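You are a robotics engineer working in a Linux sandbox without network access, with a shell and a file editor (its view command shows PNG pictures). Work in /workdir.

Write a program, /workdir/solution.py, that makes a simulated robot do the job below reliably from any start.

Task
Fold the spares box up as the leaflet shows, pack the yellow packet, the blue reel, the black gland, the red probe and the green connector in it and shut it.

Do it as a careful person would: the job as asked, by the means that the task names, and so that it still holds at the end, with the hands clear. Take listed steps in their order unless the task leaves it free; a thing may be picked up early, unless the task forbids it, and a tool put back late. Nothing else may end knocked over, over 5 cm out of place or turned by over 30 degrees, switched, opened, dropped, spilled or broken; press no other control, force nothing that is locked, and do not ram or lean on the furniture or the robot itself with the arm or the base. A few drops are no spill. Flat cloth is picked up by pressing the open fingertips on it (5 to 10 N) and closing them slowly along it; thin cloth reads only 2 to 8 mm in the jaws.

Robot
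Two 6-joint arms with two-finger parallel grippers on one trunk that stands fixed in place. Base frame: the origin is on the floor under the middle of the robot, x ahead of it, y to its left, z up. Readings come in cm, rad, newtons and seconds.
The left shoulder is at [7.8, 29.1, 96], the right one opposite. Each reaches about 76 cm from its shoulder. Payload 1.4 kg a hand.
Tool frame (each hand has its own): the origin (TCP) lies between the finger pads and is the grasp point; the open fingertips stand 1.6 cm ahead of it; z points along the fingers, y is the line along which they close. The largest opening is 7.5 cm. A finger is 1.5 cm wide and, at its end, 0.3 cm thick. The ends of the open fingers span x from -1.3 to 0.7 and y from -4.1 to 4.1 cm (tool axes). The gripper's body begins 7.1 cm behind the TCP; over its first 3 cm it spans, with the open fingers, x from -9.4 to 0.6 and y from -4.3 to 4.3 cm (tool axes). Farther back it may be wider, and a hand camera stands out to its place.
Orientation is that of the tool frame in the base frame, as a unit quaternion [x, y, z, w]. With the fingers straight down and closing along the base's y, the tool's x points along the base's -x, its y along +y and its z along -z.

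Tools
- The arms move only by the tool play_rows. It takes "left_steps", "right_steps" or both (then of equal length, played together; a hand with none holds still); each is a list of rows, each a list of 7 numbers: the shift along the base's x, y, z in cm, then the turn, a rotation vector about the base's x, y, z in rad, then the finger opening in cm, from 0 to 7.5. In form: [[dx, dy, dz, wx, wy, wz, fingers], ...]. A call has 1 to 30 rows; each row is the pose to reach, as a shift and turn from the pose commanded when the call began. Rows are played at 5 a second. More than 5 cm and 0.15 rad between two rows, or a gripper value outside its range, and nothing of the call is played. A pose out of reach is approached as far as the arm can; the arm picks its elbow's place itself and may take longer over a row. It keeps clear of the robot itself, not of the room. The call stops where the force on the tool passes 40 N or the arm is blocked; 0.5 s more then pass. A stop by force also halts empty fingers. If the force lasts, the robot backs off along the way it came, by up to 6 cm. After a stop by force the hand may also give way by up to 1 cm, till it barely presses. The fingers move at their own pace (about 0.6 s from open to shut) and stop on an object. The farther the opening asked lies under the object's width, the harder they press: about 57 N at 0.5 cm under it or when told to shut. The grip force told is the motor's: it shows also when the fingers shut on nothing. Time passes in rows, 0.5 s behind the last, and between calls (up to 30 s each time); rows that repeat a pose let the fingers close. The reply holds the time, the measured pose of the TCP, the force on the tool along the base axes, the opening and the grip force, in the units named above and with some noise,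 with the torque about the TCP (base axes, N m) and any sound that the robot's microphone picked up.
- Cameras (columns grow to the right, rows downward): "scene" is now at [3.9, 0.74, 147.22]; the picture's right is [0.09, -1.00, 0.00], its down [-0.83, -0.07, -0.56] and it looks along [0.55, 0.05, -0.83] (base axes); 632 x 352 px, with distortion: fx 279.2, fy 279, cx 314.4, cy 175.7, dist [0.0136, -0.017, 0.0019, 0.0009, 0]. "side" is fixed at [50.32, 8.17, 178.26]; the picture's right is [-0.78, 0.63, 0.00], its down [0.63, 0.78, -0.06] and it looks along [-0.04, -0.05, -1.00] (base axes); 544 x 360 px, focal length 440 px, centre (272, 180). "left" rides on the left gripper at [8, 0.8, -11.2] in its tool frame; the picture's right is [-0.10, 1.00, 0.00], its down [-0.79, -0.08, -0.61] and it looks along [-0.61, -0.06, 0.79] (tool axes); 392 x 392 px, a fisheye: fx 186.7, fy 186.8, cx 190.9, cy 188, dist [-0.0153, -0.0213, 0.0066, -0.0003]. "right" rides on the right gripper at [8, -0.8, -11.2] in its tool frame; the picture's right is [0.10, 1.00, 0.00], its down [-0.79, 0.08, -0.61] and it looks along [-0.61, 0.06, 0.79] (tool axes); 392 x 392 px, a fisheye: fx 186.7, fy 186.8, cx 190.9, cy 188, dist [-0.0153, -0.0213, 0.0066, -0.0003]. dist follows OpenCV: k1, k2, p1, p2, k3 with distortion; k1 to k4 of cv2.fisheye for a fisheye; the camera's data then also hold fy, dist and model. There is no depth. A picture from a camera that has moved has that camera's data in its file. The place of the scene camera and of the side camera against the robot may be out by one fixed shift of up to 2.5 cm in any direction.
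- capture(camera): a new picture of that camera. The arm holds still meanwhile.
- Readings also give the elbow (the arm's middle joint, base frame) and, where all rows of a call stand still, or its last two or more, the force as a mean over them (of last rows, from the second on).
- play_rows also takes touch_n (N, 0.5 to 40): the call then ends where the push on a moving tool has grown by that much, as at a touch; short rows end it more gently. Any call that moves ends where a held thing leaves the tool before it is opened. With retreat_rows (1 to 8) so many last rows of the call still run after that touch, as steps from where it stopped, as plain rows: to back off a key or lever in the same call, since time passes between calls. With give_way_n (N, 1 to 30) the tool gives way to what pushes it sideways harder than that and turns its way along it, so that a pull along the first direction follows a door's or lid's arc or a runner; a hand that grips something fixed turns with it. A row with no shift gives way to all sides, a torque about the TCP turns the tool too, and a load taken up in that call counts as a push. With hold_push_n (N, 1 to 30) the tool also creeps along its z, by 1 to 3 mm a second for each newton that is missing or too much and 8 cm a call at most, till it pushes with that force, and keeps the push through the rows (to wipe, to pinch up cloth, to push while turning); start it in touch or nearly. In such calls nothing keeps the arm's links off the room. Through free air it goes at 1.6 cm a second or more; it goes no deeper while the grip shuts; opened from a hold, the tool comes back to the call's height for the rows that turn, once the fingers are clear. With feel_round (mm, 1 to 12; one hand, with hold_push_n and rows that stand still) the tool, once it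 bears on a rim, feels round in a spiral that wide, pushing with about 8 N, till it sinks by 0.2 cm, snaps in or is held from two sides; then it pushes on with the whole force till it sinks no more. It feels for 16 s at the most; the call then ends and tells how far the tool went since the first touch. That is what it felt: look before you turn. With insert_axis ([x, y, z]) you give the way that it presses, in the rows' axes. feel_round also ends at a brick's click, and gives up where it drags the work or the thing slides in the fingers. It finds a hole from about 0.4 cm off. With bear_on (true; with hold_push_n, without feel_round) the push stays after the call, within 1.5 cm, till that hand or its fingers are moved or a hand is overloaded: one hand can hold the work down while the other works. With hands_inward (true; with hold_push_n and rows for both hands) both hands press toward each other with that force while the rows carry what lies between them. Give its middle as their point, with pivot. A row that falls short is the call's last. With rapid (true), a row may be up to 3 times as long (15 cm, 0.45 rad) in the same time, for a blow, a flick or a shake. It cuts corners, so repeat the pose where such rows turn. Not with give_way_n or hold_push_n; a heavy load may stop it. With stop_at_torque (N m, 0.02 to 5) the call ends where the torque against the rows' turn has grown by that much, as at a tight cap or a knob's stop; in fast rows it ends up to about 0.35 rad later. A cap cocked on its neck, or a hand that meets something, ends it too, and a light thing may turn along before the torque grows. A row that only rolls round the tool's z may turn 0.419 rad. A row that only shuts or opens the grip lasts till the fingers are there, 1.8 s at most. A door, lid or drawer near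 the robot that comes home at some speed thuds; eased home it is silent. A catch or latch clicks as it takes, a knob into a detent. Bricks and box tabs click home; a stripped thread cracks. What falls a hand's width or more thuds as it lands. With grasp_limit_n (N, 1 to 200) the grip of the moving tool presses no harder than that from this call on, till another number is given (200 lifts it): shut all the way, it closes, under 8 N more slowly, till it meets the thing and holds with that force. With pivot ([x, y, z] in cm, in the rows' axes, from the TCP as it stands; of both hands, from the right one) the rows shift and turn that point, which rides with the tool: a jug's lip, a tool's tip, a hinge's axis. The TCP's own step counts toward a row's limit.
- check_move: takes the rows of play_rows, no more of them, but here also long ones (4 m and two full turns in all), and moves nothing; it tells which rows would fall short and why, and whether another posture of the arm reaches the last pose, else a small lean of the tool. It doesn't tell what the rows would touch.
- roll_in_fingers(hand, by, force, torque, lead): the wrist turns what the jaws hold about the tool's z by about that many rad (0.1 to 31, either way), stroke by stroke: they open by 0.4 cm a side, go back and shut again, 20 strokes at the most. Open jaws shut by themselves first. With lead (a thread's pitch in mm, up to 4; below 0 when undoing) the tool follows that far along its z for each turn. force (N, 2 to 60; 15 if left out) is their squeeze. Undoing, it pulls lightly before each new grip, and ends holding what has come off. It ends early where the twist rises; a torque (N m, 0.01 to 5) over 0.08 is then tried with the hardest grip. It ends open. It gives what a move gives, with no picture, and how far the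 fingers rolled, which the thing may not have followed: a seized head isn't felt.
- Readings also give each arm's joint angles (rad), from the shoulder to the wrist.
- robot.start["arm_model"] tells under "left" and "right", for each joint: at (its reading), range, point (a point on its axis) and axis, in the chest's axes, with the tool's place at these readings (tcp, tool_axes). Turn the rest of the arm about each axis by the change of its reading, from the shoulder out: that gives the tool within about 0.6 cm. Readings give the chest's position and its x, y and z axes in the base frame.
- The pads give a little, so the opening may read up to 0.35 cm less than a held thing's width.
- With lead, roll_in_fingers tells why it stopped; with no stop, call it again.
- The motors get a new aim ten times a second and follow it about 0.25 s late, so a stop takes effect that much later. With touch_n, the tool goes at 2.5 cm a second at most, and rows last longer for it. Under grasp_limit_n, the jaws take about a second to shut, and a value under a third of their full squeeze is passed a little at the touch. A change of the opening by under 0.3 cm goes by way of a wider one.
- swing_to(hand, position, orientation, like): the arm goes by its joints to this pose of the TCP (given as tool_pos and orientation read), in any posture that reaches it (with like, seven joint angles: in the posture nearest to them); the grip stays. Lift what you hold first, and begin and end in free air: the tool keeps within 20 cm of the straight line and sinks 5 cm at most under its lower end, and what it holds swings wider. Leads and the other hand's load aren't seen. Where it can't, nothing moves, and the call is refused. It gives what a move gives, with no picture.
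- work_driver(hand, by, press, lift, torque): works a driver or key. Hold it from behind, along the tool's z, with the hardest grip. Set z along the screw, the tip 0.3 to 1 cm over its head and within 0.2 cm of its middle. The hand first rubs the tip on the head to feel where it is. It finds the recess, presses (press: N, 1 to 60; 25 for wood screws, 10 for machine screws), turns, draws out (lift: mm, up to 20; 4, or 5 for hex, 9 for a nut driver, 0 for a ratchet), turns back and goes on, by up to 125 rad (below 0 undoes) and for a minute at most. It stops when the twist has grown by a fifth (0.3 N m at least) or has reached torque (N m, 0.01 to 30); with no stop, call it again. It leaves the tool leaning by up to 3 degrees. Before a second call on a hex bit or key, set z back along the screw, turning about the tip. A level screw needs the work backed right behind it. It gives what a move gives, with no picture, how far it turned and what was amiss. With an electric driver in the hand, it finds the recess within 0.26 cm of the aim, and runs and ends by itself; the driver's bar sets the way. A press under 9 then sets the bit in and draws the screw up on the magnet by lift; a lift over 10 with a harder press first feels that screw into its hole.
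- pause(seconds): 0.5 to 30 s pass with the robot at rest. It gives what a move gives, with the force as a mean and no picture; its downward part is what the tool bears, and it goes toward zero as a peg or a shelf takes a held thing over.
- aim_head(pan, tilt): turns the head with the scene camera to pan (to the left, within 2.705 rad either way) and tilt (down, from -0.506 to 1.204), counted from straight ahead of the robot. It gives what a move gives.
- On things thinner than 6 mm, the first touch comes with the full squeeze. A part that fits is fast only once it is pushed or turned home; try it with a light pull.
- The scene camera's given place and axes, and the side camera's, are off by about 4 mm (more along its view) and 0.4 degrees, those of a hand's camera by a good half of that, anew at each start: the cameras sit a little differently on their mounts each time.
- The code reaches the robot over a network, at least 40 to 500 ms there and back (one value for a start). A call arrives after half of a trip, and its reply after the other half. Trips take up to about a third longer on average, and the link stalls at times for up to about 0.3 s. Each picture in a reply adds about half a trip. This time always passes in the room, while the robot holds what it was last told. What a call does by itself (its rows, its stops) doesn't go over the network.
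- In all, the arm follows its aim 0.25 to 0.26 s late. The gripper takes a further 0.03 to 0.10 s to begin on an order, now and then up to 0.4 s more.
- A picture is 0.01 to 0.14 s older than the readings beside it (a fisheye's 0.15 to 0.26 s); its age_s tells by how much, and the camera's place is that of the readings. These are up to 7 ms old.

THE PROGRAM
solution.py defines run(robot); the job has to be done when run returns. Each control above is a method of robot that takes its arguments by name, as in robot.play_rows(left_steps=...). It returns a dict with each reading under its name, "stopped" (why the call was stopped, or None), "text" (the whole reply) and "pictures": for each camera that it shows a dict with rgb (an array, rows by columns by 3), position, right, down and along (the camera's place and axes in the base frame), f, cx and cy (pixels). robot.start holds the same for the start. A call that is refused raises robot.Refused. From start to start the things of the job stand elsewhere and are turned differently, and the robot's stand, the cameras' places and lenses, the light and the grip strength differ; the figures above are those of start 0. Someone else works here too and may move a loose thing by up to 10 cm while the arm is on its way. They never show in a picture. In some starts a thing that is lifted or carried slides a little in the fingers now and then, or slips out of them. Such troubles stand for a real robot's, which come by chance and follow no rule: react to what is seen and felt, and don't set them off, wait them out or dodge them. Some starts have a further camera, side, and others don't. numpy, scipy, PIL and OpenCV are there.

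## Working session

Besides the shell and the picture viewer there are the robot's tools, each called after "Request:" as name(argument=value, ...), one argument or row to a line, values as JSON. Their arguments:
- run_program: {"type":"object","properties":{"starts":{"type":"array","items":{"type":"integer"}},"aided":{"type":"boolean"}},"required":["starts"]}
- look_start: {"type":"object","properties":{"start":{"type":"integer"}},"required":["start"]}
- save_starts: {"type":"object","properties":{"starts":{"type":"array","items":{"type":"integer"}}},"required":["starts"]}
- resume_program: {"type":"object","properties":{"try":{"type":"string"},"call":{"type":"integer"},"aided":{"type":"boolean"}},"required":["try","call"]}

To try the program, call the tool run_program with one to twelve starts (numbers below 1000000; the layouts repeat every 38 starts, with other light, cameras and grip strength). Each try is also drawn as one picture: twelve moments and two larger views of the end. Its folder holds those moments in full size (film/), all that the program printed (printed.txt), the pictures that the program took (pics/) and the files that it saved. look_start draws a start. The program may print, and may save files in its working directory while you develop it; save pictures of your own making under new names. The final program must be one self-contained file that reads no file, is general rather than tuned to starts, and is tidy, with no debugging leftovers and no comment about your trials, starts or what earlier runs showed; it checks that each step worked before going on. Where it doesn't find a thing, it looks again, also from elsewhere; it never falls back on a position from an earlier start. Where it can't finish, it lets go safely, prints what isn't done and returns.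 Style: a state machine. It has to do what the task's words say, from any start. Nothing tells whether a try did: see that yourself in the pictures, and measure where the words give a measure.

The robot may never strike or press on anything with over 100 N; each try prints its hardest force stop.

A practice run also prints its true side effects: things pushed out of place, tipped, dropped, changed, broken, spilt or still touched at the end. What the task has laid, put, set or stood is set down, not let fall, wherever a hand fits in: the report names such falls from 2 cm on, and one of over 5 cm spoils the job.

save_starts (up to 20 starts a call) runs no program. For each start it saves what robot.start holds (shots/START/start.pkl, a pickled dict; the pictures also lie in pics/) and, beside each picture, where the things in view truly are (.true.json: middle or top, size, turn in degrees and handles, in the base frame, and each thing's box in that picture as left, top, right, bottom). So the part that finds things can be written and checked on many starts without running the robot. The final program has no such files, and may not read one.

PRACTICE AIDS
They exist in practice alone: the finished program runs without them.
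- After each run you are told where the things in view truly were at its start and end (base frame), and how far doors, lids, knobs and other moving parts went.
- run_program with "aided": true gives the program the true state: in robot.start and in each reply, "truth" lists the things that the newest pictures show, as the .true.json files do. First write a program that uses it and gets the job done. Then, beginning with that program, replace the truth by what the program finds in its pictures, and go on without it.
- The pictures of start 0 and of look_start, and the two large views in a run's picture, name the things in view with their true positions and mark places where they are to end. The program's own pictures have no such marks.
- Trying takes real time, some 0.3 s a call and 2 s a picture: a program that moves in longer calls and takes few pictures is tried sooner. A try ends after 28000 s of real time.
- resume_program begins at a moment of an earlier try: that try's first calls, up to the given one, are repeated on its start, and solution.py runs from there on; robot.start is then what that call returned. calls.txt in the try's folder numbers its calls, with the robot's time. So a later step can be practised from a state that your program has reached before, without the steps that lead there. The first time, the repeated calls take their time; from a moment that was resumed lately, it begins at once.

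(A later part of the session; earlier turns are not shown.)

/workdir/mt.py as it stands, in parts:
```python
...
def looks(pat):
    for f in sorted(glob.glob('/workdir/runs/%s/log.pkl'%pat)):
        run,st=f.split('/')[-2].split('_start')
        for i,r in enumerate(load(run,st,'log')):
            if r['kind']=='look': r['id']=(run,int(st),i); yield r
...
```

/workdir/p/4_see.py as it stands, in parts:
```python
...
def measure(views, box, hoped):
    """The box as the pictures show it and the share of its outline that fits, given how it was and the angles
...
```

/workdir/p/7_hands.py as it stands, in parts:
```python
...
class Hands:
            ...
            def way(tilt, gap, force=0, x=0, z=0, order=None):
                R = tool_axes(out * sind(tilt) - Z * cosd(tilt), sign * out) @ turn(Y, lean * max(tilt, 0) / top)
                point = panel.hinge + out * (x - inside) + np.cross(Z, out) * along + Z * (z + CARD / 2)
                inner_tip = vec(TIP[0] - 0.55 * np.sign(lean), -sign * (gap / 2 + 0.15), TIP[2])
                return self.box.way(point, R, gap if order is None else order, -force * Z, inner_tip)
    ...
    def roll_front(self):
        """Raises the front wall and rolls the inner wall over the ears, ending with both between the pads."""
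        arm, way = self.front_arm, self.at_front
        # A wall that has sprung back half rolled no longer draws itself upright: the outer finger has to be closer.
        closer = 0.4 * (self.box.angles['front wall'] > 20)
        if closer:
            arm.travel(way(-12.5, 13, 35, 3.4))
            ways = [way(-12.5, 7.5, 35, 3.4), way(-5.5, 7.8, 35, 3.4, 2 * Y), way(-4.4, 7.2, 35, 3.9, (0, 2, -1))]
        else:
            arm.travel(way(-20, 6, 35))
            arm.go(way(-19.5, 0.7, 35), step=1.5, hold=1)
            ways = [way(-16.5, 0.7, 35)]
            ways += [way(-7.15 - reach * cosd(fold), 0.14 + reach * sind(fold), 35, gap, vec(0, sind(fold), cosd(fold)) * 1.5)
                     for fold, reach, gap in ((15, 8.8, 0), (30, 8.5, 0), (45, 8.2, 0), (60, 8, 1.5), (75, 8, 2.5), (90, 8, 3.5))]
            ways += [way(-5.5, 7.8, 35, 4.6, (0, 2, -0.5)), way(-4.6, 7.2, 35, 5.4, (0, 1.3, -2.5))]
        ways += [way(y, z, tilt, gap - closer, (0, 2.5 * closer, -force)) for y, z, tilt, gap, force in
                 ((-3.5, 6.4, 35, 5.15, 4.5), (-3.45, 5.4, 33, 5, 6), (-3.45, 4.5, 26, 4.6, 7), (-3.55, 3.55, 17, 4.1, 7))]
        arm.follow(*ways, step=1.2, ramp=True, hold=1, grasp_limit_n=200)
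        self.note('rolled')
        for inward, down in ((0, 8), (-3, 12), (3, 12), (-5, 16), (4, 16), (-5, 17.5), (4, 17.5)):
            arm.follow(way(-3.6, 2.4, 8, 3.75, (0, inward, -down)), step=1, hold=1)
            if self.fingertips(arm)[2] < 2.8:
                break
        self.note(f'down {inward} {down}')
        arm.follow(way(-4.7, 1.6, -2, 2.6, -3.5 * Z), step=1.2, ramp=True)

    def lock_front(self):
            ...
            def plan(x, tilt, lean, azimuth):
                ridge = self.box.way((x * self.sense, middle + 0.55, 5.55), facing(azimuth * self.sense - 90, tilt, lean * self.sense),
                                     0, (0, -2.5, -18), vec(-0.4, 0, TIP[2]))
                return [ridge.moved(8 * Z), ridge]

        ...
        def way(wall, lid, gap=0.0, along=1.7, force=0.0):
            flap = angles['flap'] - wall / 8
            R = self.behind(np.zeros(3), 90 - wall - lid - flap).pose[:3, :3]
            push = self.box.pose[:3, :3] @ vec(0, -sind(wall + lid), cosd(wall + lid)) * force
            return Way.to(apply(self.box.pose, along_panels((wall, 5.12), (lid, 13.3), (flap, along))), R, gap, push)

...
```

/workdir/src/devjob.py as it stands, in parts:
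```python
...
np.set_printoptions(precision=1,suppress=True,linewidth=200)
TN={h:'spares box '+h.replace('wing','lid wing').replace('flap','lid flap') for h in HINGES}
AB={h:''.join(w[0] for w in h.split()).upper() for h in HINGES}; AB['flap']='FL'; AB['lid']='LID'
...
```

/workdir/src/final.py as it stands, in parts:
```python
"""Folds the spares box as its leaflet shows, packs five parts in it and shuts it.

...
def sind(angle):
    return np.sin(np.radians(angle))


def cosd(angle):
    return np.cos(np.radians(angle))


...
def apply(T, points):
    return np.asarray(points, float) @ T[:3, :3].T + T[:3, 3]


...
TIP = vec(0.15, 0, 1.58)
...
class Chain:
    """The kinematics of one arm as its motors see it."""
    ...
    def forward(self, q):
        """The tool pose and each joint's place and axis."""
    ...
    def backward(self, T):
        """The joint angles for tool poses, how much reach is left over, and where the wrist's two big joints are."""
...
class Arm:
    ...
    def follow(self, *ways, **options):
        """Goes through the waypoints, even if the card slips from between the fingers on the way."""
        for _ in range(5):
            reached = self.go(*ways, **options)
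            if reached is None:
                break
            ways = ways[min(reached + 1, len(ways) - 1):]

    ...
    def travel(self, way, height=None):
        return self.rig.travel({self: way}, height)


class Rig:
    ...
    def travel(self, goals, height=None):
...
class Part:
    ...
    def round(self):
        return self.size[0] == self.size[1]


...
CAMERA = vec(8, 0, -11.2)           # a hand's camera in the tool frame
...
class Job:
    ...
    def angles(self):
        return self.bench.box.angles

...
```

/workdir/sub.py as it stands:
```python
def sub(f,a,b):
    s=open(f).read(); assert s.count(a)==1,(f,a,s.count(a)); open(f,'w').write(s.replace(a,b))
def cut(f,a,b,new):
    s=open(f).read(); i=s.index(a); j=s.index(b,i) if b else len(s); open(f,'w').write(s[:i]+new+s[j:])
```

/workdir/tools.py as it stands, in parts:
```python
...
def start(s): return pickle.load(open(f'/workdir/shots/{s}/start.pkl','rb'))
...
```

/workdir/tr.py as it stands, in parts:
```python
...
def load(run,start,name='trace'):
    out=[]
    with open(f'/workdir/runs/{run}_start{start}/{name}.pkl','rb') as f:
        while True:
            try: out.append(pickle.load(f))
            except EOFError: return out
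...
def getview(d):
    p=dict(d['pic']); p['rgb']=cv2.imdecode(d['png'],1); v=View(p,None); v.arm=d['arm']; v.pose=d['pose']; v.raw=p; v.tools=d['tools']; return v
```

```bash
cd /workdir && cat mt.py sub.py; cat tr.py | head -30; cat sn.py
```

```text
from tr import *
import glob,time
from collections import defaultdict
def looks(pat):
    for f in sorted(glob.glob('/workdir/runs/%s/log.pkl'%pat)):
        run,st=f.split('/')[-2].split('_start')
        for i,r in enumerate(load(run,st,'log')):
            if r['kind']=='look': r['id']=(run,int(st),i); yield r
if __name__=='__main__':
  err=defaultdict(list); t=time.time(); n=0; PE=[]; SH=[]
  for j,r in enumerate(looks(sys.argv[1])):
    if j%int(sys.argv[2])!=int(sys.argv[3]): continue
    if r['id'][0]=='056' and r['id'][1] in (1,15,20) and r['id'][2]>20 or r['id'][0]=='057' and 'lid' in r['hinges']: continue
    V=[getview(d) for d in r['views']]; T,A=r['true']; before=Box(*r['before']); true=before.changed(T,A)
    H=[h for h in HINGES if (h in r['hinges'] and len(r['hinges'])<6 or abs(true.angles[h]-before.angles[h])>8)]
    a=before.angles; hop={}
    if 'front wall' in H: hop={'front wall':90,'wall top':84,'inner wall':96}
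    elif 'lid' in H or 'back wall' in H: hop={'back wall':88,'lid':94} if 'flap' in r['hinges'] else {'back wall':40,'lid':8}
    else:
      for h in H:
        if 'side' in h and len(H)>2: hop[h]=86
        elif 'ear' in h: hop[h]=-10 if any('side' in x for x in r['hinges']) else 92
        elif h=='wall top': hop[h]=13
        elif h!='inner wall': hop[h]=a[h]+18 if a[h]<20 else 64 if h=='flap' else 101
    H=[h for h in hop if h!='inner wall']
    box,share=measure(V,before,hop); e=inverse(T)@box.pose; n+=1; e=(e[0,3],e[1,3],bearing(e[:,0])); PE.append(e); SH.append(share)
    msg=''
    f=lambda b,h: b.angles[h]+(b.angles['inner wall'] if h=='wall top' else b.angles['back wall'] if h=='lid' else 0)
    for h in H:
        d=f(box,h)-f(true,h); err[h].append(d)
        if abs(d)>6: msg+=' %s %.0f->%.0f'%(h,f(true,h),f(box,h))
    if np.hypot(*e[:2])>.4 or abs(e[2])>1.5 or share<.5: msg+=' pose %.1f %.1f %.1f'%e
    if msg: print(r['id'],msg,'share %.2f'%share,'L %.0f vs %.0f'%(likeness(V,box),likeness(V,true)),flush=True)
  for h,e in err.items(): e=np.array(e); g=e[abs(e)<=6]; print(h,len(e),'%.1f+-%.1f out %d'%(g.mean(),g.std(),len(e)-len(g)),end='; ')
  print('\npose',np.mean(PE,0),np.std(PE,0),'share',np.percentile(SH,[0,5,50]),(time.time()-t)/n,'s')
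def sub(f,a,b):
    s=open(f).read(); assert s.count(a)==1,(f,a,s.count(a)); open(f,'w').write(s.replace(a,b))
def cut(f,a,b,new):
    s=open(f).read(); i=s.index(a); j=s.index(b,i) if b else len(s); open(f,'w').write(s[:i]+new+s[j:])
import sys,pickle; sys.path.insert(0,'/workdir/src')
from final import *
np.set_printoptions(precision=2,suppress=True,linewidth=220)
def load(run,start,name='trace'):
    out=[]
    with open(f'/workdir/runs/{run}_start{start}/{name}.pkl','rb') as f:
        while True:
            try: out.append(pickle.load(f))
            except EOFError: return out
def show(run,start,lo,hi):
    for r in load(run,start):
        if lo<=r['n']<=hi:
            B=inverse(r['box'])
            for n,a in r['arms'].items():
                if a['goal'] is None or a['goal'][0] is None: continue
                G,gap,push,at=a['goal']; d=difference(a['read'],a['cmd'])
                print(r['n'],n[0],[w for w in r['who'] if w not in('go','g','move')][0][:9],'goal',apply(B@G,at),'is',apply(B@a['pose'],at),'rot',np.degrees(B[:3,:3]@difference(G,a['pose'])[3:]).round(0),'cmd %.1f/%.0f'%(norm(d[:3]),np.degrees(norm(d[3:]))),'gap',gap if gap is None else round(gap,1),a['gap'],a['ff'],'F',(B[:3,:3]@a['force']).round(0),(r['stop'] or '')[25:60])
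if __name__=='__main__': show(sys.argv[1],*map(int,sys.argv[2:]))
def getview(d):
    p=dict(d['pic']); p['rgb']=cv2.imdecode(d['png'],1); v=View(p,None); v.arm=d['arm']; v.pose=d['pose']; v.raw=p; v.tools=d['tools']; return v
"sn.py RUN tags starts... : montage of snaps"
import sys,pickle,cv2,numpy as np
def load(run,s):
    out=[]
    with open(f'/workdir/runs/{run}_start{s}/log.pkl','rb') as f:
        while True:
            try: out.append(pickle.load(f))
            except EOFError: break
    return out
if __name__=='__main__':
    sys.path.insert(0,'/workdir/src')
    run,tags=sys.argv[1],sys.argv[2].split(',')
    rows=[]
    for s in sys.argv[3:]:
        s,_,k=s.partition(':'); k=int(k or 0)
        L=load(run,s); row=[]
        for t in tags:
            e=[x for x in L if x['kind']=='snap' and x['tag'].startswith(t)][k]
            for v in e['views']:
                im=cv2.imdecode(v['png'],1)[:,:,::-1]
                if v['arm'] is None:
                    p=v['pic']; T=np.linalg.inv(v['pose']); c=(T@np.r_[e['true'][0][:3,3]+(0,0,4),1])[:3]
                    u,w=int(p['cx']+p['f']*c[0]/c[2]),int(p['cy']+p['f']*c[1]/c[2])
                    im=np.ascontiguousarray(im[max(0,w-55):w+55,max(0,u-70):u+70]); im=cv2.resize(im,(382,300),interpolation=cv2.INTER_CUBIC)
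                else: im=cv2.resize(np.ascontiguousarray(im[20:320,40:352]),(312,300))
                cv2.putText(im,f'{s} {t}',(3,14),0,.5,(0,255,255),1); row.append(im)
        rows.append(np.hstack(row))
    cv2.imwrite('/workdir/v/sn.png',np.vstack(rows))
```

```bash
cd /workdir && cat > mt2.py <<'E'
from mt import *
pat,filt=sys.argv[1],sys.argv[2]; n=0
for j,r in enumerate(looks(pat)):
    if 'true' not in r or not any(filt in h for h in r['hoped']) or j%2!=int(sys.argv[3]): continue
    V=[getview(d) for d in r['views']]; T,A=r['true']; before=Box(*r['before'])
    box,share=measure(V,before,r['hoped']); n+=1
    bad=' '.join('%s %.0f/%.0f(was %.0f)'%(h,box.angles[h],A[h],r['got'][1][h]) for h in r['hoped'] if 'spares box '+h.replace('wing','lid wing').replace('flap','lid flap') in r['fresh'] and max(abs(box.angles[h]-A[h]),abs(r['got'][1][h]-A[h]))>7)
    if bad: print(r['id'],bad,'%.2f'%share,flush=True)
print(n)
E
(python3 mt2.py '061*' side 0 > /tmp/a &) ; time python3 mt2.py '061*' side 1; sleep 10; cat /tmp/a
```

```text
('061', 3, 14) right front ear -36/-39(was 12) right back ear -43/-39(was 8) 0.66
('061', 9, 15) right back ear -38/-41(was 1) 0.91
55
('061', 15, 19) left front ear -28/-35(was 7) 0.81
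('061', 3, 15) right front ear -40/-45(was 10) right back ear -46/-45(was 15) 0.68
53
real	2m7.479s
user	2m4.355s
sys	0m0.506s
```

```bash
cd /workdir && for s in 0 2 8 14 21 4 13 28 34 15; do echo "== $s"; sed -n '/^roll_front/,/^pinch_up.*wing/p' runs/061_start$s/printed.txt | grep -v '^pinch\|^lock_front\|^   <\|^roll' | sed 's/gap/g/; s/ LS=.*RFE=[0-9?]*//; s/@[0-9.,-]* t[0-9]*//; s/ \[[^]]*\] \[[^]]*\]$//' | cut -c1-110 | head -24; done
```

```text
== 0
     rolled [ 3.7 -5.7  3.6] FW=80 WT=57 IW=65  g 4.15 f5
   STOP 318 row 3 (left hand): the held thing left the tool; the commanded pose i
   STOP 319 row 1 (left hand): the held thing left the tool; the commanded pose i
     down 0 8 [ 4.7 -6.2  1.1] FW=88 WT=74 IW=83  g 3.73 f1
     squeezed [ 4.5 -6.6  1.4] FW=90 WT=66 IW=114  g 0.85 f57
     pressed [-6.1 -5.6  4.5] FW=90 WT=71 IW=109  g 0.88 f20
   ! 341 ['heard: click, click']
     eased 0.35 [ 4.9 -7.2  0.5] FW=90 WT=82 IW=97  g 1.21 f0
     let go [ 7.1 -7.2  8.8] FW=90 WT=82 IW=97  g 6.48 f0
  look 682s FW=88/90 WT=90/82 IW=96/97 @40.1,0.5,181 
== 2
     rolled [ 3.8 -5.8  3.6] FW=81 WT=54 IW=64  g 4.23 f9
   STOP 274 row 3 (left hand): the held thing left the tool; the commanded pose i
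     down -3 12 [ 3.6 -5.6  2.8] FW=91 WT=36 IW=96  g 3.76 f2
     squeezed [ 5.1 -6.8  0.6] FW=90 WT=67 IW=113  g 0.85 f51
   ! 292 ['heard: click, click']
     pressed [-7.1 -5.7  4.5] FW=90 WT=80 IW=100  g 0.92 f7
     eased 0 [ 4.9 -6.9  0.3] FW=90 WT=82 IW=99  g 0.92 f6
     let go [ 7.3 -7.3  8.5] FW=90 WT=82 IW=97  g 6.53 f0
  look 728s FW=88/90 WT=90/82 IW=96/97 @40.4,0.3,181 
== 8
   STOP 308 row 29 (left hand): the held thing left the tool; the commanded pose 
     rolled [ 3.3 -5.2  3.5] FW=80 WT=69 IW=54  g 4.11 f2
     down 0 8 [ 4.7 -6.2  0.9] FW=89 WT=91 IW=70  g 3.73 f2
     squeezed [ 4.5 -6.1  1.2] FW=90 WT=70 IW=110  g 0.87 f53
   STOP 323 row 3 (left hand): the held thing left the tool; the commanded pose i
   STOP 324 ft hand): the held thing left the tool; the commanded pose is now the
   STOP 325 row 2 (left hand): the held thing left the tool; the commanded pose i
   STOP 326 row 3 (left hand): the held thing left the tool; the commanded pose i
   ! 327 row 3 (row 3: meets the other arm; short by 1.2 cm and 0.017 rad)']
   ! 328 row 1 (row 1: meets the other arm; short by 3.0 cm and 0.052 rad)']
   ! 329 row 1 (row 1: meets the other arm; short by 3.0 cm and 0.052 rad)']
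   ! 330 row 1 (row 1: meets the other arm; short by 2.7 cm and 0.052 rad)']
   ! 331 row 1 (row 1: meets the other arm; short by 0.3 cm and 0.0 rad)']
   ! 332 row 1 (row 1: meets the other arm; short by 0.4 cm and 0.017 rad)']
     pressed [-2.6  2.4  8.9] FW=90 WT=73 IW=108  g 0.95 f4
     eased 0.7 [ 4.6 -7.1  0.6] FW=90 WT=75 IW=104  g 1.53 f0
   ! 340 row 1 (row 1: meets the other arm; short by 1.0 cm and 0.0 rad)']
   ! 341 row 1 (row 1: meets the other arm; short by 1.0 cm and 0.0 rad)']
   ! 342 row 1 (row 1: meets the other arm; short by 1.7 cm and 0.0 rad)']
     let go [ 7.3 -7.1  8.5] FW=90 WT=75 IW=104  g 6.47 f0
  look 670s FW=88/90 WT=84/75 IW=99/104 @40.4,0.6,182 
press_wall_top
   ! 358 ['heard: click, click']
  look 696s FW=88/90 WT=84/86 IW=99/94 @40.4,0.6,182 
== 14
     rolled [ 3.8 -5.8  3.5] FW=82 WT=72 IW=48  g 4.23 f5
   STOP 248 row 3 (left hand): the held thing left the tool; the commanded pose i
   STOP 250 row 5 (left hand): the held thing left the tool; the commanded pose i
     down 0 8 [ 4.5 -6.   1.5] FW=88 WT=81 IW=73  g 3.75 f1
     squeezed [ 4.5 -6.6  1.6] FW=90 WT=66 IW=114  g 0.84 f46
   ! 268 ['heard: click, click']
     pressed [-7.  -5.5  4.5] FW=90 WT=80 IW=100  g 0.96 f4
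     eased 0 [ 4.6 -6.7  0.7] FW=90 WT=84 IW=97  g 0.96 f5
     let go [ 7.2 -7.1  9. ] FW=90 WT=84 IW=96  g 6.42 f0
  look 627s FW=86/90 WT=94/84 IW=93/96 @40.6,0.2,182 
== 21
   STOP 474 row 30 (left hand): the held thing left the tool; the commanded pose 
     rolled [ 3.5 -5.2  3.4] FW=80 WT=68 IW=56  g 4.09 f2
     down 0 8 [ 4.8 -6.1  0.9] FW=89 WT=94 IW=67  g 3.74 f1
     squeezed [ 4.6 -6.2  1.2] FW=90 WT=68 IW=112  g 0.86 f51
     pressed [-4.  -3.4  0.2] FW=90 WT=73 IW=107  g 0.93 f6
     eased 0.7 [ 4.4 -7.   0.6] FW=90 WT=77 IW=102  g 1.52 f1
     let go [ 7.5 -7.5  8.3] FW=90 WT=77 IW=102  g 6.50 f0
  look 962s FW=88/90 WT=86/77 IW=97/102 @41.1,1.5,183 
press_wall_top
   ! 522 ['heard: click, click']
  look 986s FW=86/89 WT=90/88 IW=97/92 @41.0,1.4,183 
== 4
   STOP 338 row 29 (left hand): the held thing left the tool; the commanded pose 
     rolled [ 3.6 -5.4  3.5] FW=79 WT=54 IW=71  g 4.24 f5
     down 0 8 [ 4.9 -6.5  0.5] FW=89 WT=82 IW=84  g 3.78 f2
     squeezed [ 4.7 -6.3  0.9] FW=90 WT=68 IW=112  g 0.84 f52
     pressed [-3.8 -3.3  0.1] FW=90 WT=71 IW=109  g 0.88 f20
     eased 0.7 [ 4.7 -6.9  0.5] FW=90 WT=76 IW=103  g 1.51 f1
     let go [ 7.2 -7.5  8.4] FW=90 WT=76 IW=103  g 6.51 f0
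  look 783s FW=88/90 WT=90/76 IW=96/103 @40.8,0.2,181 
press_wall_top
   ! 385 ['heard: click, click']
  look 811s FW=88/89 WT=90/90 IW=96/90 @40.7,0.2,181 
== 13
   STOP 614 row 30 (left hand): the held thing left the tool; the commanded pose 
   STOP 616 row 6 (left hand): the held thing left the tool; the commanded pose i
     rolled [ 3.1 -5.2  3.7] FW=78 WT=59 IW=64  g 4.13 f2
   STOP 621 row 3 (left hand): the held thing left the tool; the commanded pose i
     down 0 8 [ 4.5 -6.   1.3] FW=88 WT=82 IW=76  g 3.72 f1
     squeezed [ 4.3 -6.1  1.5] FW=90 WT=67 IW=113  g 0.84 f57
   ! 639 ['heard: click, click']
     pressed [-6.2 -5.2  4.6] FW=90 WT=80 IW=100  g 0.94 f7
     eased 0 [ 4.5 -6.5  0.9] FW=90 WT=82 IW=98  g 0.94 f7
     let go [ 7.4 -7.6  8.6] FW=90 WT=83 IW=96  g 6.49 f0
  look 1667s FW=90/90 WT=92/83 IW=96/96 @41.4,-0.0,182 
== 28
     rolled [ 3.7 -6.1  3.8] FW=76 WT=52 IW=69  g 4.26 f7
   STOP 391 row 6 (left hand): the held thing left the tool; the commanded pose i
     down 3 12 [ 5.8 -6.   0.3] FW=87 WT=64 IW=83  g 3.73 f0
   STOP 396 row 3 (left hand): the held thing left the tool; the commanded pose i
     squeezed [ 5.6 -7.5  0.5] FW=90 WT=66 IW=114  g 0.85 f49
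   ! 411 row 27 (row 27: meets the other arm; short by 0.3 cm and 0.017 rad)']
     pressed [-7.2 -6.4  5. ] FW=90 WT=70 IW=110  g 0.86 f28
   ! 415 ['heard: click, click']
     eased 0.35 [ 5.  -7.6  0.3] FW=90 WT=84 IW=97  g 1.19 f0
   ! 418 row 3 (row 3: meets the other arm; short by 0.4 cm and 0.017 rad)']
   ! 419 row 1 (row 1: meets the other arm; short by 0.4 cm and 0.017 rad)']
   ! 420 row 1 (row 1: meets the other arm; short by 0.9 cm and 0.017 rad)']
     let go [ 7.2 -7.2  8.8] FW=90 WT=84 IW=96  g 6.43 f0
  look 849s FW=88/90 WT=92/84 IW=96/96 @40.8,0.9,183 
== 34
   STOP 383 row 29 (left hand): the held thing left the tool; the commanded pose 
   STOP 385 row 6 (left hand): the held thing left the tool; the commanded pose i
     rolled [ 3.3 -5.2  3.5] FW=77 WT=46 IW=78  g 4.09 f3
     down 0 8 [ 5.1 -6.5  0.5] FW=89 WT=78 IW=91  g 3.76 f1
     squeezed [ 4.8 -6.1  0.9] FW=90 WT=67 IW=113  g 0.84 f54
     pressed [-4.4 -3.2  0.2] FW=90 WT=74 IW=106  g 0.93 f6
     eased 0.7 [ 4.4 -6.8  0.5] FW=90 WT=76 IW=103  g 1.55 f0
     let go [ 7.1 -7.4  8.4] FW=90 WT=76 IW=103  g 6.52 f0
  look 900s FW=90/90 WT=88/76 IW=96/103 @40.9,0.4,182 
press_wall_top
   ! 430 ['heard: click, click']
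  look 928s FW=90/90 WT=88/86 IW=96/93 @40.9,0.4,182 
== 15
     rolled [-3.7 -5.8  3.5] FW=80 WT=50 IW=71  g 4.23 f8
   STOP 341 row 3 (right hand): the held thing left the tool; the commanded pose 
     down 0 8 [-3.9 -5.6  2.1] FW=77 IW=121  g 4.63 f46
     let go [-7.  -7.4  9.1] FW=43 WT=17 IW=71  g 6.53 f0
  look 781s FW=43/43 WT=39/17 IW=50/71 @40.0,-1.9,359 
   STOP 367 row 21 (right hand): the force on the tool passed its limit at 43 N (
recover
  look 824s FW=42/44 WT=47/26 IW=52/72 @39.8,-1.4,358 
   STOP 385 row 22 (right hand): the force on the tool passed its limit at 43 N (
recover
  look 868s FW=42/43 WT=47/26 IW=50/72 @39.9,-1.1,358 
   STOP 403 row 22 (right hand): the force on the tool passed its limit at 43 N (
recover
  look 911s FW=42/44 WT=48/26 IW=50/72 @39.8,-0.7,358 
   STOP 421 row 22 (right hand): the force on the tool passed its limit at 43 N (
recover
  look 955s FW=42/43 WT=48/26 IW=50/72 @39.8,-0.3,358 
Stopped because locking the front wall failed. Not done: rolling over the front wall, folding in the wings and
Not packed: yellow packet, blue reel, black gland, red probe, green connector.
FINAL FRONT locking the front wall failed FW=43 WT=26 IW=72 RBE=94 
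END sim 970 real 634 cpu 73 
```

```bash
cd /workdir && python3 - <<'E'
from sub import *
cut('p/7_hands.py',"        # A wall that has sprung back half rolled","        arm.follow(*ways, step=1.2, ramp=True, hold=1, grasp_limit_n=200)",
'''        # A wall that has sprung back half rolled no longer draws itself upright: the outer finger has to push it.
        again = self.box.angles['front wall'] > 20
        if again:
            arm.travel(way(-12, 12, 42, 5.5))
            ways = [way(-12, 7.2, 42, 5.5), way(-7, 7.5, 42, 5.5, 1.5 * Y), way(-3.6, 7.3, 40, 5.4, 3.5 * Y)]
        else:
            arm.travel(way(-20, 6, 35))
            arm.go(way(-19.5, 0.7, 35), step=1.5, hold=1)
            ways = [way(-16.5, 0.7, 35)]
            ways += [way(-7.15 - reach * cosd(fold), 0.14 + reach * sind(fold), 35, gap, vec(0, sind(fold), cosd(fold)) * 1.5)
                     for fold, reach, gap in ((15, 8.8, 0), (30, 8.5, 0), (45, 8.2, 0), (60, 8, 1.5), (75, 8, 2.5), (90, 8, 3.5))]
            ways += [way(-5.5, 7.8, 35, 4.6, (0, 2, -0.5)), way(-4.6, 7.2, 35, 5.4, (0, 2, -2.5))]
        ways += [way(y, z, tilt, gap - 0.25 * again, (0, inward + again, -down)) for y, z, tilt, gap, inward, down in
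                 ((-3.5, 6.4, 35, 5.15, 2, 4.5), (-3.45, 5.4, 33, 5, 2, 6), (-3.45, 4.5, 26, 4.6, 1.5, 7),
                  (-3.55, 3.55, 17, 4.05, 1, 7))]
''')
sub('p/7_hands.py','middle + 0.55, 5.55)','middle + 0.2, 5.55)')
sub('p/7_hands.py','0, (0, -2.5, -18), vec(-0.4','0, (0, -2, -18), vec(-0.4')
E
sed -n '/^cal\|^table/,$p' runs/061_start34/printed.txt | grep -v '^$' | awk '/^table/||/parts/||/set_aside/||/pick/||/put/||/locate/||/!/||/->/||/Stopped/' | cut -c1-170 | awk '{k=$0; gsub(/[0-9.]+/,"",k); if(k!=p) print; p=k}' | head -70
```

```text
table front 17.5 left 47.5 leaflet 56.5 G [-0.3  0.3] t=8
  parts yel0.77 blu0.85 bla0.40 red0.77 gre0.75 yel0.07 blu0.85 bla0.35 red0.73 gre0.07 yel0.00 blu0.00 bla0.29 red0.80 gre0.75 yel0.00 blu0.00 bla0.32 red0.73 gre0.55 ye
set_aside black gland 
pick left black gland (270, -8)
  locate 0.28 moved 0.0 box(24.8 -12.8 -141) 
   -> False
  parts yel0.87 blu0.93 bla0.43 red0.86 gre0.87 yel0.22 blu0.93 bla0.27 red0.83 gre-0.03 yel0.00 blu0.00 bla0.20 red0.90 gre0.81 yel0.00 blu0.00 bla0.20 red0.83 gre0.66 y
set_aside black gland 
pick left black gland (75, -8)
   ! 70 row 1 (row 1: meets the robot's body; short by 1.5 cm and 0.017 rad)"]
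   -> False
  parts 27,39 43,31 21,26 ERR bla -0.3 0.1 38 55,-21 41,-35
set_aside black gland 
pick left black gland (30, -8)
   -> False
  parts 27,39 43,31 21,26 ERR bla -0.5 -0.0 50 55,-21 41,-35
set_aside black gland 
pick left black gland (15, -8)
   -> False
  parts yel0.88 blu0.93 bla0.43 red0.86 gre0.86 yel0.21 blu0.93 bla0.27 red0.83 gre-0.03 yel0.00 blu0.00 bla0.19 red0.87 gre0.80 yel0.00 blu0.00 bla0.20 red0.83 gre0.71 y
set_aside black gland 
pick left black gland (75, -8)
   ! 120 row 1 (row 1: meets the robot's body; short by 1.2 cm and 0.035 rad)"]
   -> False
  parts yel0.87 blu0.92 bla0.45 red0.86 gre0.86 yel0.12 blu0.94 bla0.27 red0.83 gre-0.05 yel0.00 blu0.00 bla0.23 red0.88 gre0.87 yel0.00 blu0.00 bla0.21 red0.82 gre0.63 y
set_aside red probe 
pick right red probe (0, 10)
put right 
  parts 27,39 43,31 21,26 ERR bla -0.1 0.1 26 54,-30 40,-35
   ! 430 ['heard: click, click']
   ! 616 ['the left forearm leant on something, up to 5 N: ']
pick left yellow packet (0, 18)
put left 
  locate 0.72 moved 0.3 box(-3.5 -2.9 179) 
pick left blue reel (0, 18)
put left 
  locate 0.90 moved 0.2 box(-3.2 3.2 90) 
set_aside black gland 
pick left black gland (45, -8)
   -> False
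  parts bla0.44 red0.82 gre0.88 bla0.27 red0.44 gre-0.04 bla0.38 red0.87 gre0.86 bla0.36 red0.71 gre0.02 bla0.19 red0.49 gre0.03 bla0.19 red0.65 gre-0.02 bla0.85 red0.00 
set_aside black gland 
pick left black gland (270, -8)
  locate 0.28 moved 0.0 box(19.5 -24.9 -169) 
   -> False
  parts bla0.43 red0.82 gre0.88 bla0.32 red0.29 gre-0.06 bla0.38 red0.86 gre0.84 bla0.34 red0.68 gre0.03 bla0.19 red0.49 gre0.05 bla0.14 red0.64 gre-0.06 bla0.83 red0.00 
set_aside black gland 
pick left black gland (270, -8)
  locate 0.28 moved 0.0 box(19.5 -25.1 -169) 
   -> False
  parts bla0.44 red0.82 gre0.87 bla0.23 red0.34 gre-0.02 bla0.37 red0.88 gre0.83 bla0.35 red0.69 gre0.02 bla0.20 red0.42 gre0.08 bla0.18 red0.72 gre-0.02 bla0.87 red0.00 
set_aside black gland 
pick left black gland (75, -8)
   ! 825 row 2 (row 2: meets the robot's body; short by 3.0 cm and 0.052 rad)"]
   -> False
  parts bla0.45 red0.82 gre0.85 bla0.23 red0.34 gre-0.05 bla0.36 red0.88 gre0.79 bla0.35 red0.66 gre-0.03 bla0.18 red0.44 gre0.06 bla0.21 red0.74 gre-0.03 bla0.86 red0.00
set_aside black gland 
pick left black gland (270, -8)
  locate 0.34 moved 0.0 box(19.5 -25.1 -165) 
   -> False
  parts bla0.42 red0.82 gre0.85 bla0.23 red0.37 gre-0.06 bla0.35 red0.86 gre0.83 bla0.34 red0.73 gre-0.02 bla0.24 red0.50 gre-0.03 bla0.19 red0.70 gre-0.11 bla0.81 red0.0
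set_aside black gland 
pick left black gland (105, -8)
  locate 0.32 moved 0.0 box(19.7 -25.3 -1)  ERR bla 0.1 -0.3 -14
   -> False
  parts bla0.44 red0.82 gre0.86 bla0.26 red0.28 gre-0.06 bla0.36 red0.87 gre0.79 bla0.33 red0.65 gre0.00 bla0.19 red0.45 gre0.07 bla0.19 red0.70 gre-0.04 bla0.85 red0.00 
set_aside black gland 
pick left black gland (270, -8)
  locate 0.35 moved 0.0 box(19.5 -25.1 -165) 
   -> False
```

```bash
cd /workdir && sed -n '/^cal\|^table/,$p' runs/061_start13/printed.txt | grep -v '^$' | awk '/^table/||/parts/||/set_aside/||/pick/||/put/||/locate/||/!/||/->/||/Stopped/' | cut -c1-150 | awk '{k=$0; gsub(/[0-9.]+/,"",k); if(k!=p) print; p=k}' | head -90
```

```text
table front 21.5 left 41.0 leaflet 60.5 G [ 0.5 -0.4] t=235
  parts yel0.00 blu0.85 bla0.75 red0.78 gre0.80 yel0.00 blu0.87 bla0.66 red0.00 gre0.07 yel0.00 blu0.00 bla0.42 red0.52 gre0.54 yel0.00 blu0.00 bla0.4
set_aside yellow packet 
pick left yellow packet (195, -8)
   ! 132 row 2 (row 2: meets the robot's body; short by 2.2 cm and 0.017 rad)"]
   -> False
  parts yel0.00 blu0.93 bla0.80 red0.88 gre0.86 yel0.00 blu0.94 bla0.72 red0.00 gre-0.05 yel0.00 blu0.00 bla0.35 red0.64 gre0.56 yel0.00 blu0.00 bla0.
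set_aside yellow packet 
pick left yellow packet (180, 38)
  locate 0.54 moved 0.4 box(17.3 -11.8 -113)  ERR yel 0.9 -0.1 1
   ! 166 row 2 (row 2: meets the robot's body; short by 1.2 cm and 0.0 rad)"]
   -> False
  parts yel0.00 blu0.93 bla0.84 red0.88 gre0.84 yel0.00 blu0.94 bla0.75 red0.00 gre-0.04 yel0.00 blu0.00 bla0.34 red0.64 gre0.58 yel0.00 blu0.00 bla0.
set_aside yellow packet 
pick left yellow packet (180, 38)
  locate 0.61 moved 0.3 box(16.9 -12.4 -113) 
   ! 200 row 2 (row 2: meets the robot's body; short by 0.8 cm and 0.0 rad)"]
   -> False
  parts yel0.00 blu0.93 bla0.83 red0.88 gre0.87 yel0.00 blu0.94 bla0.74 red0.00 gre-0.03 yel0.00 blu0.00 bla0.35 red0.61 gre0.61 yel0.00 blu0.00 bla0.
set_aside yellow packet 
pick left yellow packet (180, 38)
  locate 0.61 moved 0.3 box(16.9 -12.4 -113) 
   ! 234 row 2 (row 2: meets the robot's body; short by 0.6 cm and 0.0 rad)"]
   -> False
  parts yel0.00 blu0.93 bla0.83 red0.88 gre0.87 yel0.00 blu0.94 bla0.74 red0.00 gre-0.00 yel0.00 blu0.00 bla0.34 red0.67 gre0.58 yel0.00 blu0.00 bla0.
set_aside yellow packet 
pick left yellow packet (180, 38)
  locate 0.53 moved 0.4 box(17.3 -11.8 -113)  ERR yel 0.9 -0.1 1
   ! 268 row 2 (row 2: meets the robot's body; short by 1.4 cm and 0.0 rad)"]
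   -> False
  parts yel0.00 blu0.93 bla0.84 red0.88 gre0.87 yel0.00 blu0.94 bla0.75 red0.00 gre-0.06 yel0.00 blu0.00 bla0.35 red0.66 gre0.58 yel0.00 blu0.00 bla0.
set_aside blue reel 
pick left blue reel (0, 10)
put left 
  parts yel0.00 blu0.93 bla0.83 red0.88 gre0.89 yel0.00 blu0.94 bla0.71 red0.00 gre-0.00 yel0.00 blu0.00 bla0.37 red0.61 gre0.58 yel0.00 blu0.00 bla0.
set_aside black gland 
pick left black gland (180, 10)
put left 
  parts yel0.00 blu0.92 bla0.82 red0.88 gre0.89 yel0.00 blu0.94 bla0.67 red0.00 gre-0.04 yel0.00 blu0.00 bla0.33 red0.63 gre0.61 yel0.00 blu0.00 bla0.
set_aside green connector 
pick right green connector (0, 10)
put right 
  parts yel0.00 blu0.93 bla0.81 red0.88 gre0.87 yel0.00 blu0.95 bla0.67 red0.00 gre-0.05 yel0.00 blu0.00 bla0.33 red0.63 gre0.87 yel0.00 blu0.00 bla0.
   ! 639 ['heard: click, click']
   ! 785 ['the left forearm leant on something, up to 4 N: ']
pick left yellow packet (180, 28)
   -> False
  parts yel0.00 blu0.93 bla0.82 red0.88 gre0.85 yel0.00 blu0.95 bla0.69 red0.00 gre-0.04 yel0.00 blu0.00 bla0.34 red0.63 gre0.82 yel0.00 blu0.00 bla0.
pick right yellow packet (0, 28)
   ! 898 row 1 (row 1: meets the robot's body; short by 1.6 cm and 0.0 rad)"]
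put right 
  locate 0.89 moved 0.2 box(-3.7 -2.8 179) 
pick left blue reel (0, 18)
put left 
  locate 0.86 moved 0.3 box(-3.2 3.2 90) 
pick left black gland (0, 18)
put left 
  locate 0.55 moved 0.3 box(3.6 3.5 179) 
pick right red probe (180, 8)
put right 
  locate 0.70 moved 0.4 box(3.3 -3.3 -0) 
pick right green connector (180, 18)
put right 
  locate 0.51 moved 0.1 box(3.9 -0.0 -0) 
```

```bash
cd /workdir && cat > q12.py <<'E'
from tr import *
run,s=sys.argv[1:3]; idx=list(map(int,sys.argv[3:]))
L=[r for r in load(run,s,'log') if r['kind']=='spot']
if not idx:
    for i,r in enumerate(L): print(i,r['n'],r['views'][0]['arm'],r['part'],end=' | ')
else:
    ims=[]
    for i in idx:
        im=cv2.imdecode(L[i]['views'][0]['png'],1)[:,:,::-1]; im=np.pad(im,((0,392-im.shape[0]),(0,0),(0,0))).copy(); cv2.putText(im,f'{s}:{i}',(3,14),0,.5,(0,255,255),1); ims.append(im)
    cv2.imwrite('v/sn.png',np.hstack(ims))
E
python3 q12.py 061 34 | cut -c1-900; echo; python3 q12.py 061 13 | cut -c1-700; grep -h 'leant' runs/061*/printed.txt; python3 -c "
import pickle
from tr import *
r=load('061','34','log')[0]
print(r['T']['black gland']); r=load('061','13','log')[3]; print(r['T'].get('yellow packet'))"
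```

```text
0 11 None yellow packet | 1 14 left yellow packet | 2 18 right yellow packet | 3 22 left yellow packet | 4 26 right yellow packet | 5 30 left yellow packet | 6 34 right yellow packet | 7 40 left black gland | 8 42 None yellow packet | 9 45 left yellow packet | 10 49 right yellow packet | 11 53 left yellow packet | 12 57 right yellow packet | 13 61 left yellow packet | 14 65 right yellow packet | 15 69 left black gland | 16 80 None yellow packet | 17 84 left black gland | 18 86 None yellow packet | 19 90 left black gland | 20 92 None yellow packet | 21 95 left yellow packet | 22 99 right yellow packet | 23 103 left yellow packet | 24 107 right yellow packet | 25 111 left yellow packet | 26 115 right yellow packet | 27 119 left black gland | 28 130 None yellow packet | 29 133 left yellow packet | 30 137 right yellow packet | 31 141 left yellow packet | 32 145 right yellow packet | 33 149 l

0 102 None yellow packet | 1 105 left yellow packet | 2 109 right yellow packet | 3 113 left yellow packet | 4 117 right yellow packet | 5 121 left yellow packet | 6 125 right yellow packet | 7 131 left yellow packet | 8 142 None yellow packet | 9 145 left yellow packet | 10 149 right yellow packet | 11 153 left yellow packet | 12 157 right yellow packet | 13 161 left yellow packet | 14 165 left yellow packet | 15 176 None yellow packet | 16 179 left yellow packet | 17 183 right yellow packet | 18 187 left yellow packet | 19 191 right yellow packet | 20 195 left yellow packet | 21 199 left yellow packet | 22 210 None yellow packet | 23 213 left yellow packet | 24 217 right yellow packet | 25
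   ! 785 ['the left forearm leant on something, up to 4 N: ']
   ! 616 ['the left forearm leant on something, up to 5 N: ']
{'name': 'black gland', 'centre': [21.2, 25.6, 73.1], 'size': [2.6, 4.2, 2.3], 'yaw': 100.0, 'tilt': 0, 'foot_top_z': [72.0, 74.3]}
{'name': 'yellow packet', 'centre': [22.2, 8.5, 73.0], 'size': [5.6, 3.4, 2.0], 'yaw': -101.0, 'tilt': 0, 'foot_top_z': [72.0, 74.0]}
```

```bash
cd /workdir && python3 q12.py 061 34 0 7 15 17 && cp v/sn.png v/a.png && python3 q12.py 061 13 0 5 7 14 && python3 -c "
import cv2,numpy as np
cv2.imwrite('v/sn.png',np.vstack([cv2.imread('v/a.png'),cv2.imread('v/sn.png')]))"; grep -B4 -A2 leant runs/061_start13/printed.txt runs/061_start34/printed.txt | cut -c1-160
```

```text
runs/061_start13/printed.txt-   STOP 764 row 9 (right hand): the held thing left the tool; the commanded pose  [0.2, 0.1, -0.3] [-2.7, -1.3, 2.0]
runs/061_start13/printed.txt-  look 1942s WT=92/83 FL=20/24 @41.0,-0.0,181 
runs/061_start13/printed.txt-push_over right left wing 165 16 9.5
runs/061_start13/printed.txt-   <right (0, 18, -90) 1.0>
runs/061_start13/printed.txt:   ! 785 ['the left forearm leant on something, up to 4 N: ']
runs/061_start13/printed.txt-  look 2006s WT=92/83 LW=101/103 @41.0,-0.0,181 
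runs/061_start13/printed.txt-push_over right right wing 165 16 9.5
--
runs/061_start34/printed.txt-   <right (-1, 0, 0) 4.2>
runs/061_start34/printed.txt-  look 1302s FL=23/26 @39.0,-0.3,177 
runs/061_start34/printed.txt-push_over right left wing 165 16 9.5
runs/061_start34/printed.txt-   <right (0, 18, -90) 1.0>
runs/061_start34/printed.txt:   ! 616 ['the left forearm leant on something, up to 5 N: ']
runs/061_start34/printed.txt-  look 1358s LW=101/103 @39.0,-0.2,177 
runs/061_start34/printed.txt-push_over right right wing 165 16 9.5
```

View /workdir/v/sn.png

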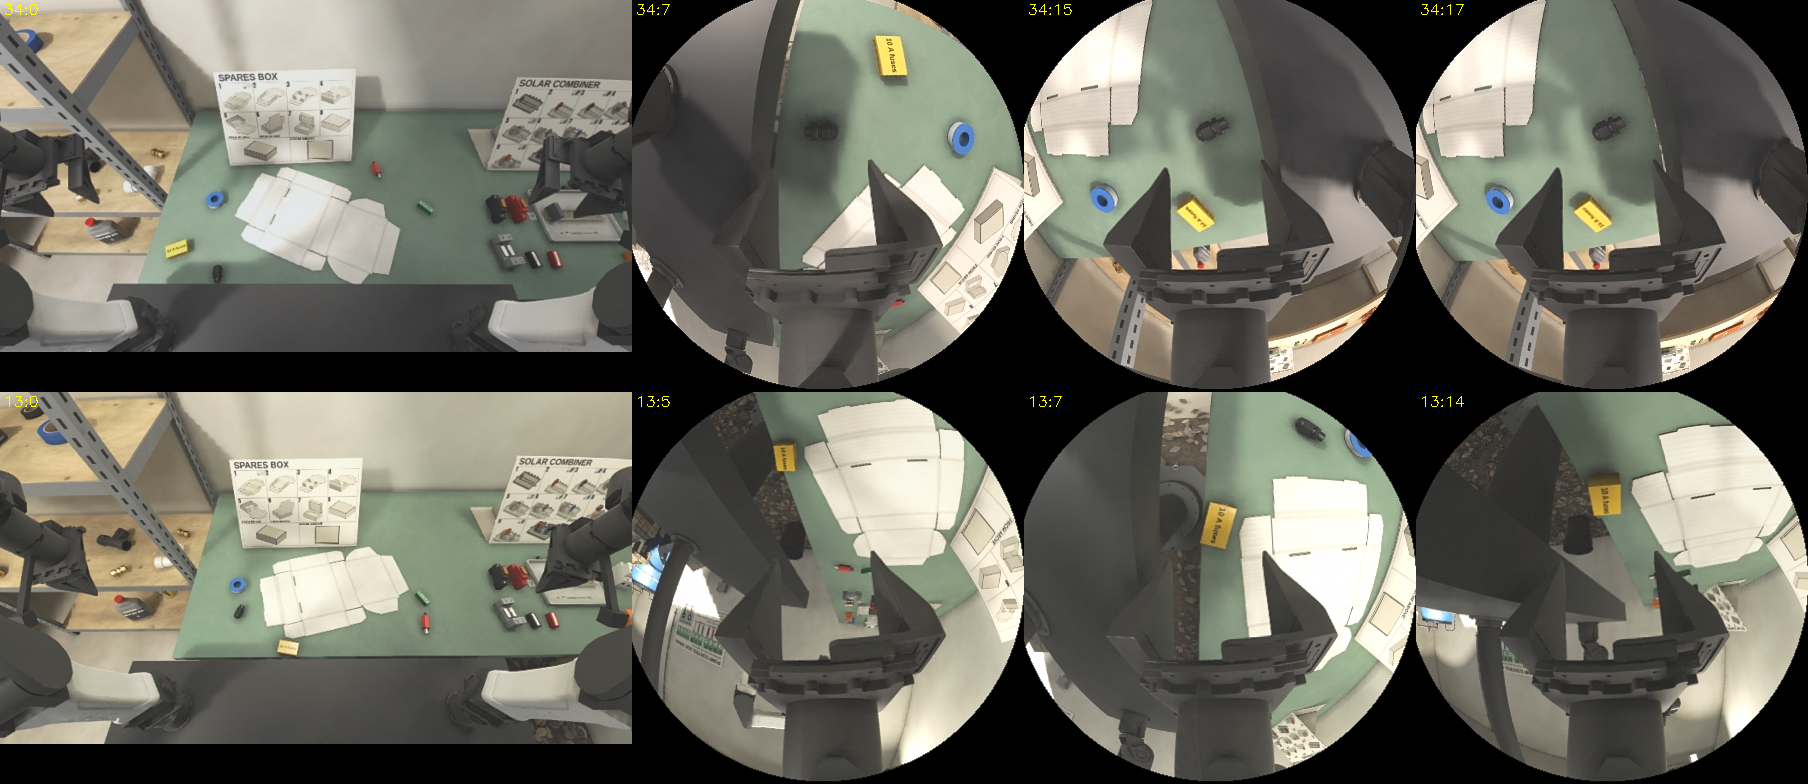

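```bash
cd /workdir && cat > q13.py <<'E'
from tr import *
import pickle
def chains(s):
    st=pickle.load(open(f'shots/{int(s)%38}/start.pkl','rb'))
    return {n:Chain(st['arm_model'][n],sd) for n,sd in (('left',1),('right',-1))}
run,s,lo,hi=sys.argv[1],sys.argv[2],int(sys.argv[3]),int(sys.argv[4])
C=chains(s)
for r in load(run,s):
    if lo<=r['n']<=hi:
        print(r['n'],r['who'][1:3])
        for n,a in r['arms'].items():
            q=C[n].backward(a['read'])[0]; T,pts,ax=C[n].forward(q)
            print('   ',n,'tip',apply(a['pose'],TIP).round(0),'z',a['pose'][:3,2].round(2),'x',a['pose'][:3,0].round(2),'elbow',pts[2].round(0),'w',pts[3].round(0),pts[4].round(0),'cam',apply(a['pose'],CAMERA).round(0))
E
python3 q13.py 061 13 779 788; grep -h -i 'leant' -r runs/*/printed.txt | sort | uniq -c; grep -l leant runs/*/calls.txt | head
```

```text
780 ['travel', 'push_over']
    left tip [ 41. -11.  72.] z [ 0.01 -0.37 -0.93] x [-0.02  0.93 -0.37] elbow [ 23.  11. 108.] w [38. -7. 98.] [ 42. -11.  92.] cam [41.  1. 81.]
    right tip [ 56. -21.  81.] z [-0.01  0.31 -0.95] x [-0.01  0.95  0.31] elbow [ 32. -31. 107.] w [ 57. -31. 104.] [ 60. -31.  96.] cam [ 56. -17.  95.]
781 ['settle', 'push_over']
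    left tip [ 41. -11.  72.] z [ 0.01 -0.37 -0.93] x [-0.02  0.93 -0.37] elbow [ 23.  11. 108.] w [38. -7. 98.] [ 42. -11.  92.] cam [41.  1. 81.]
    right tip [ 57. -21.  74.] z [ 0.    0.31 -0.95] x [-0.02  0.95  0.31] elbow [ 33. -31. 105.] w [ 57. -31.  97.] [ 61. -31.  90.] cam [ 56. -17.  88.]
782 ['settle', 'push_over']
    left tip [ 41. -11.  72.] z [ 0.01 -0.37 -0.93] x [-0.02  0.93 -0.37] elbow [ 23.  11. 108.] w [38. -7. 98.] [ 42. -11.  92.] cam [41.  1. 81.]
    right tip [ 56. -21.  73.] z [-0.    0.31 -0.95] x [-0.02  0.95  0.31] elbow [ 33. -30. 105.] w [ 57. -31.  97.] [ 60. -31.  89.] cam [ 56. -17.  88.]
783 ['push_over', 'g']
    left tip [ 41. -11.  72.] z [ 0.01 -0.36 -0.93] x [-0.02  0.93 -0.36] elbow [ 23.  11. 108.] w [38. -7. 98.] [ 42. -11.  92.] cam [41.  1. 81.]
    right tip [ 48. -21.  73.] z [-0.    0.29 -0.96] x [-0.02  0.96  0.29] elbow [ 29. -30. 112.] w [ 48. -31.  96.] [ 51. -31.  89.] cam [ 47. -17.  87.]
785 ['push_over', 'g']
    left tip [ 41. -11.  72.] z [ 0.01 -0.37 -0.93] x [-0.02  0.93 -0.37] elbow [ 23.  11. 108.] w [38. -7. 98.] [ 42. -11.  92.] cam [41.  1. 81.]
    right tip [ 52. -24.  80.] z [-0.02  0.3  -0.95] x [-0.01  0.95  0.3 ] elbow [ 29. -32. 112.] w [ 53. -34. 103.] [ 56. -34.  96.] cam [ 52. -20.  94.]
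786 ['follow', 'leave']
    left tip [41. -9. 79.] z [ 0.01 -0.36 -0.93] x [-0.02  0.93 -0.36] elbow [ 22.  13. 111.] w [ 38.  -5. 105.] [ 42. -10. 100.] cam [41.  3. 88.]
    right tip [ 52. -24.  80.] z [-0.01  0.3  -0.95] x [-0.01  0.95  0.3 ] elbow [ 29. -32. 112.] w [ 53. -34. 103.] [ 56. -34.  96.] cam [ 52. -20.  94.]
788 ['watch', 'watch']
    left tip [35. 22. 92.] z [ 0.1  -0.56 -0.83] x [-0.15  0.81 -0.56] elbow [  7.  30. 122.] w [ 32.  28. 117.] [ 37.  28. 110.] cam [33. 35. 98.]
    right tip [ 35. -30.  92.] z [ 0.1   0.56 -0.82] x [-0.15 -0.81 -0.57] elbow [ 11. -31. 122.] w [ 35. -37. 117.] [ 38. -37. 109.] cam [ 33. -44.  98.]
      1    ! 263 row 9 (row 9: meets the other arm; short by 2.9 cm and 0.0 rad)', 'the left forearm leant on something, up to 
      1    ! 264 row 1 (row 1: meets the other arm; short by 2.4 cm and 0.0 rad)', 'the left forearm leant on something, up to 
      1    ! 274 row 10 (row 10: meets the other arm; short by 3.6 cm and 0.0 rad)', 'the left forearm leant on something, up t
      1    ! 446 row 4 (row 4: the arm would meet the other arm; short by 4.2 cm and 0.052 rad)', 'the left upper arm leant on something, up to 4 N: ']
      1    ! 447 row 10 (row 10: meets the other arm; short by 0.3 cm and 0.017 rad)', 'the left forearm leant on something, up
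      1    ! 448 ['the left forearm leant on something, up to 11 N: ']
      1    ! 449 row 1 (row 1: meets the other arm; short by 2.2 cm and 0.0 rad)', 'the left forearm leant on something, up to 
      1    ! 450 row 1 (row 1: meets the other arm; short by 2.4 cm and 0.07 rad)', 'the left forearm leant on something, up to
      1    ! 451 row 1 (row 1: meets the other arm; short by 2.5 cm and 0.0 rad)', 'the left forearm leant on something, up to 
      1    ! 452 row 1 (row 1: meets the other arm; short by 1.7 cm and 0.105 rad)', 'the left forearm leant on something, up t
      1    ! 453 ['the left forearm leant on something, up to 8 N: ']
      1    ! 463 ['the left forearm leant on something, up to 11 N: ']
      1    ! 481 row 10 (row 10: meets the other arm; short by 0.4 cm and 0.017 rad)', 'the left forearm leant on something, up
      1    ! 481 row 8 (row 8: meets the other arm; short by 0.3 cm and 0.017 rad)', 'the left forearm leant on something, up t
      1    ! 482 ['the left forearm leant on something, up to 11 N: ']
      1    ! 482 ['the left forearm leant on something, up to 8 N: ']
      1    ! 483 row 1 (row 1: meets the other arm; short by 1.8 cm and 0.0 rad)', 'the left forearm leant on something, up to 
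      1    ! 483 row 1 (row 1: meets the other arm; short by 2.2 cm and 0.0 rad)', 'the left forearm leant on something, up to 
      1    ! 484 row 1 (row 1: meets the other arm; short by 2.2 cm and 0.07 rad)', 'the left forearm leant on something, up to
      1    ! 485 row 1 (row 1: meets the other arm; short by 2.5 cm and 0.0 rad)', 'the left forearm leant on something, up to 
      1    ! 486 row 1 (row 1: meets the other arm; short by 2.1 cm and 0.14 rad)', 'the left forearm leant on something, up to
      1    ! 487 ['the left forearm leant on something, up to 7 N: ']
      1    ! 488 ['the left forearm leant on something, up to 4 N: ']
      1    ! 515 ['the left forearm leant on something, up to 12 N: ']
      1    ! 528 ['the left forearm leant on something, up to 12 N: ']
      1    ! 529 ['the left forearm leant on something, up to 11 N: ']
      1    ! 531 ['the left forearm leant on something, up to 10 N: ']
      1    ! 548 ['the left forearm leant on something, up to 12 N: ']
      1    ! 602 ['the left forearm leant on something, up to 12 N: ']
      1    ! 616 ['the left forearm leant on something, up to 5 N: ']
      1    ! 619 ['the left forearm leant on something, up to 12 N: ']
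      1    ! 625 ['the left forearm leant on something, up to 12 N: ']
      1    ! 637 ['the left forearm leant on something, up to 13 N: ']
      1    ! 641 ['the left forearm leant on something, up to 12 N: ']
      1    ! 654 ['the left forearm leant on something, up to 12 N: ']
      1    ! 657 ['the left forearm leant on something, up to 13 N: ']
      1    ! 660 ['the left forearm leant on something, up to 5 N: ']
      1    ! 671 ['the left forearm leant on something, up to 13 N: ']
      1    ! 677 ['the left forearm leant on something, up to 13 N: ']
      1    ! 694 ['the left forearm leant on something, up to 14 N: ']
      1    ! 711 ['the left forearm leant on something, up to 13 N: ']
      1    ! 785 ['the left forearm leant on something, up to 4 N: ']
```

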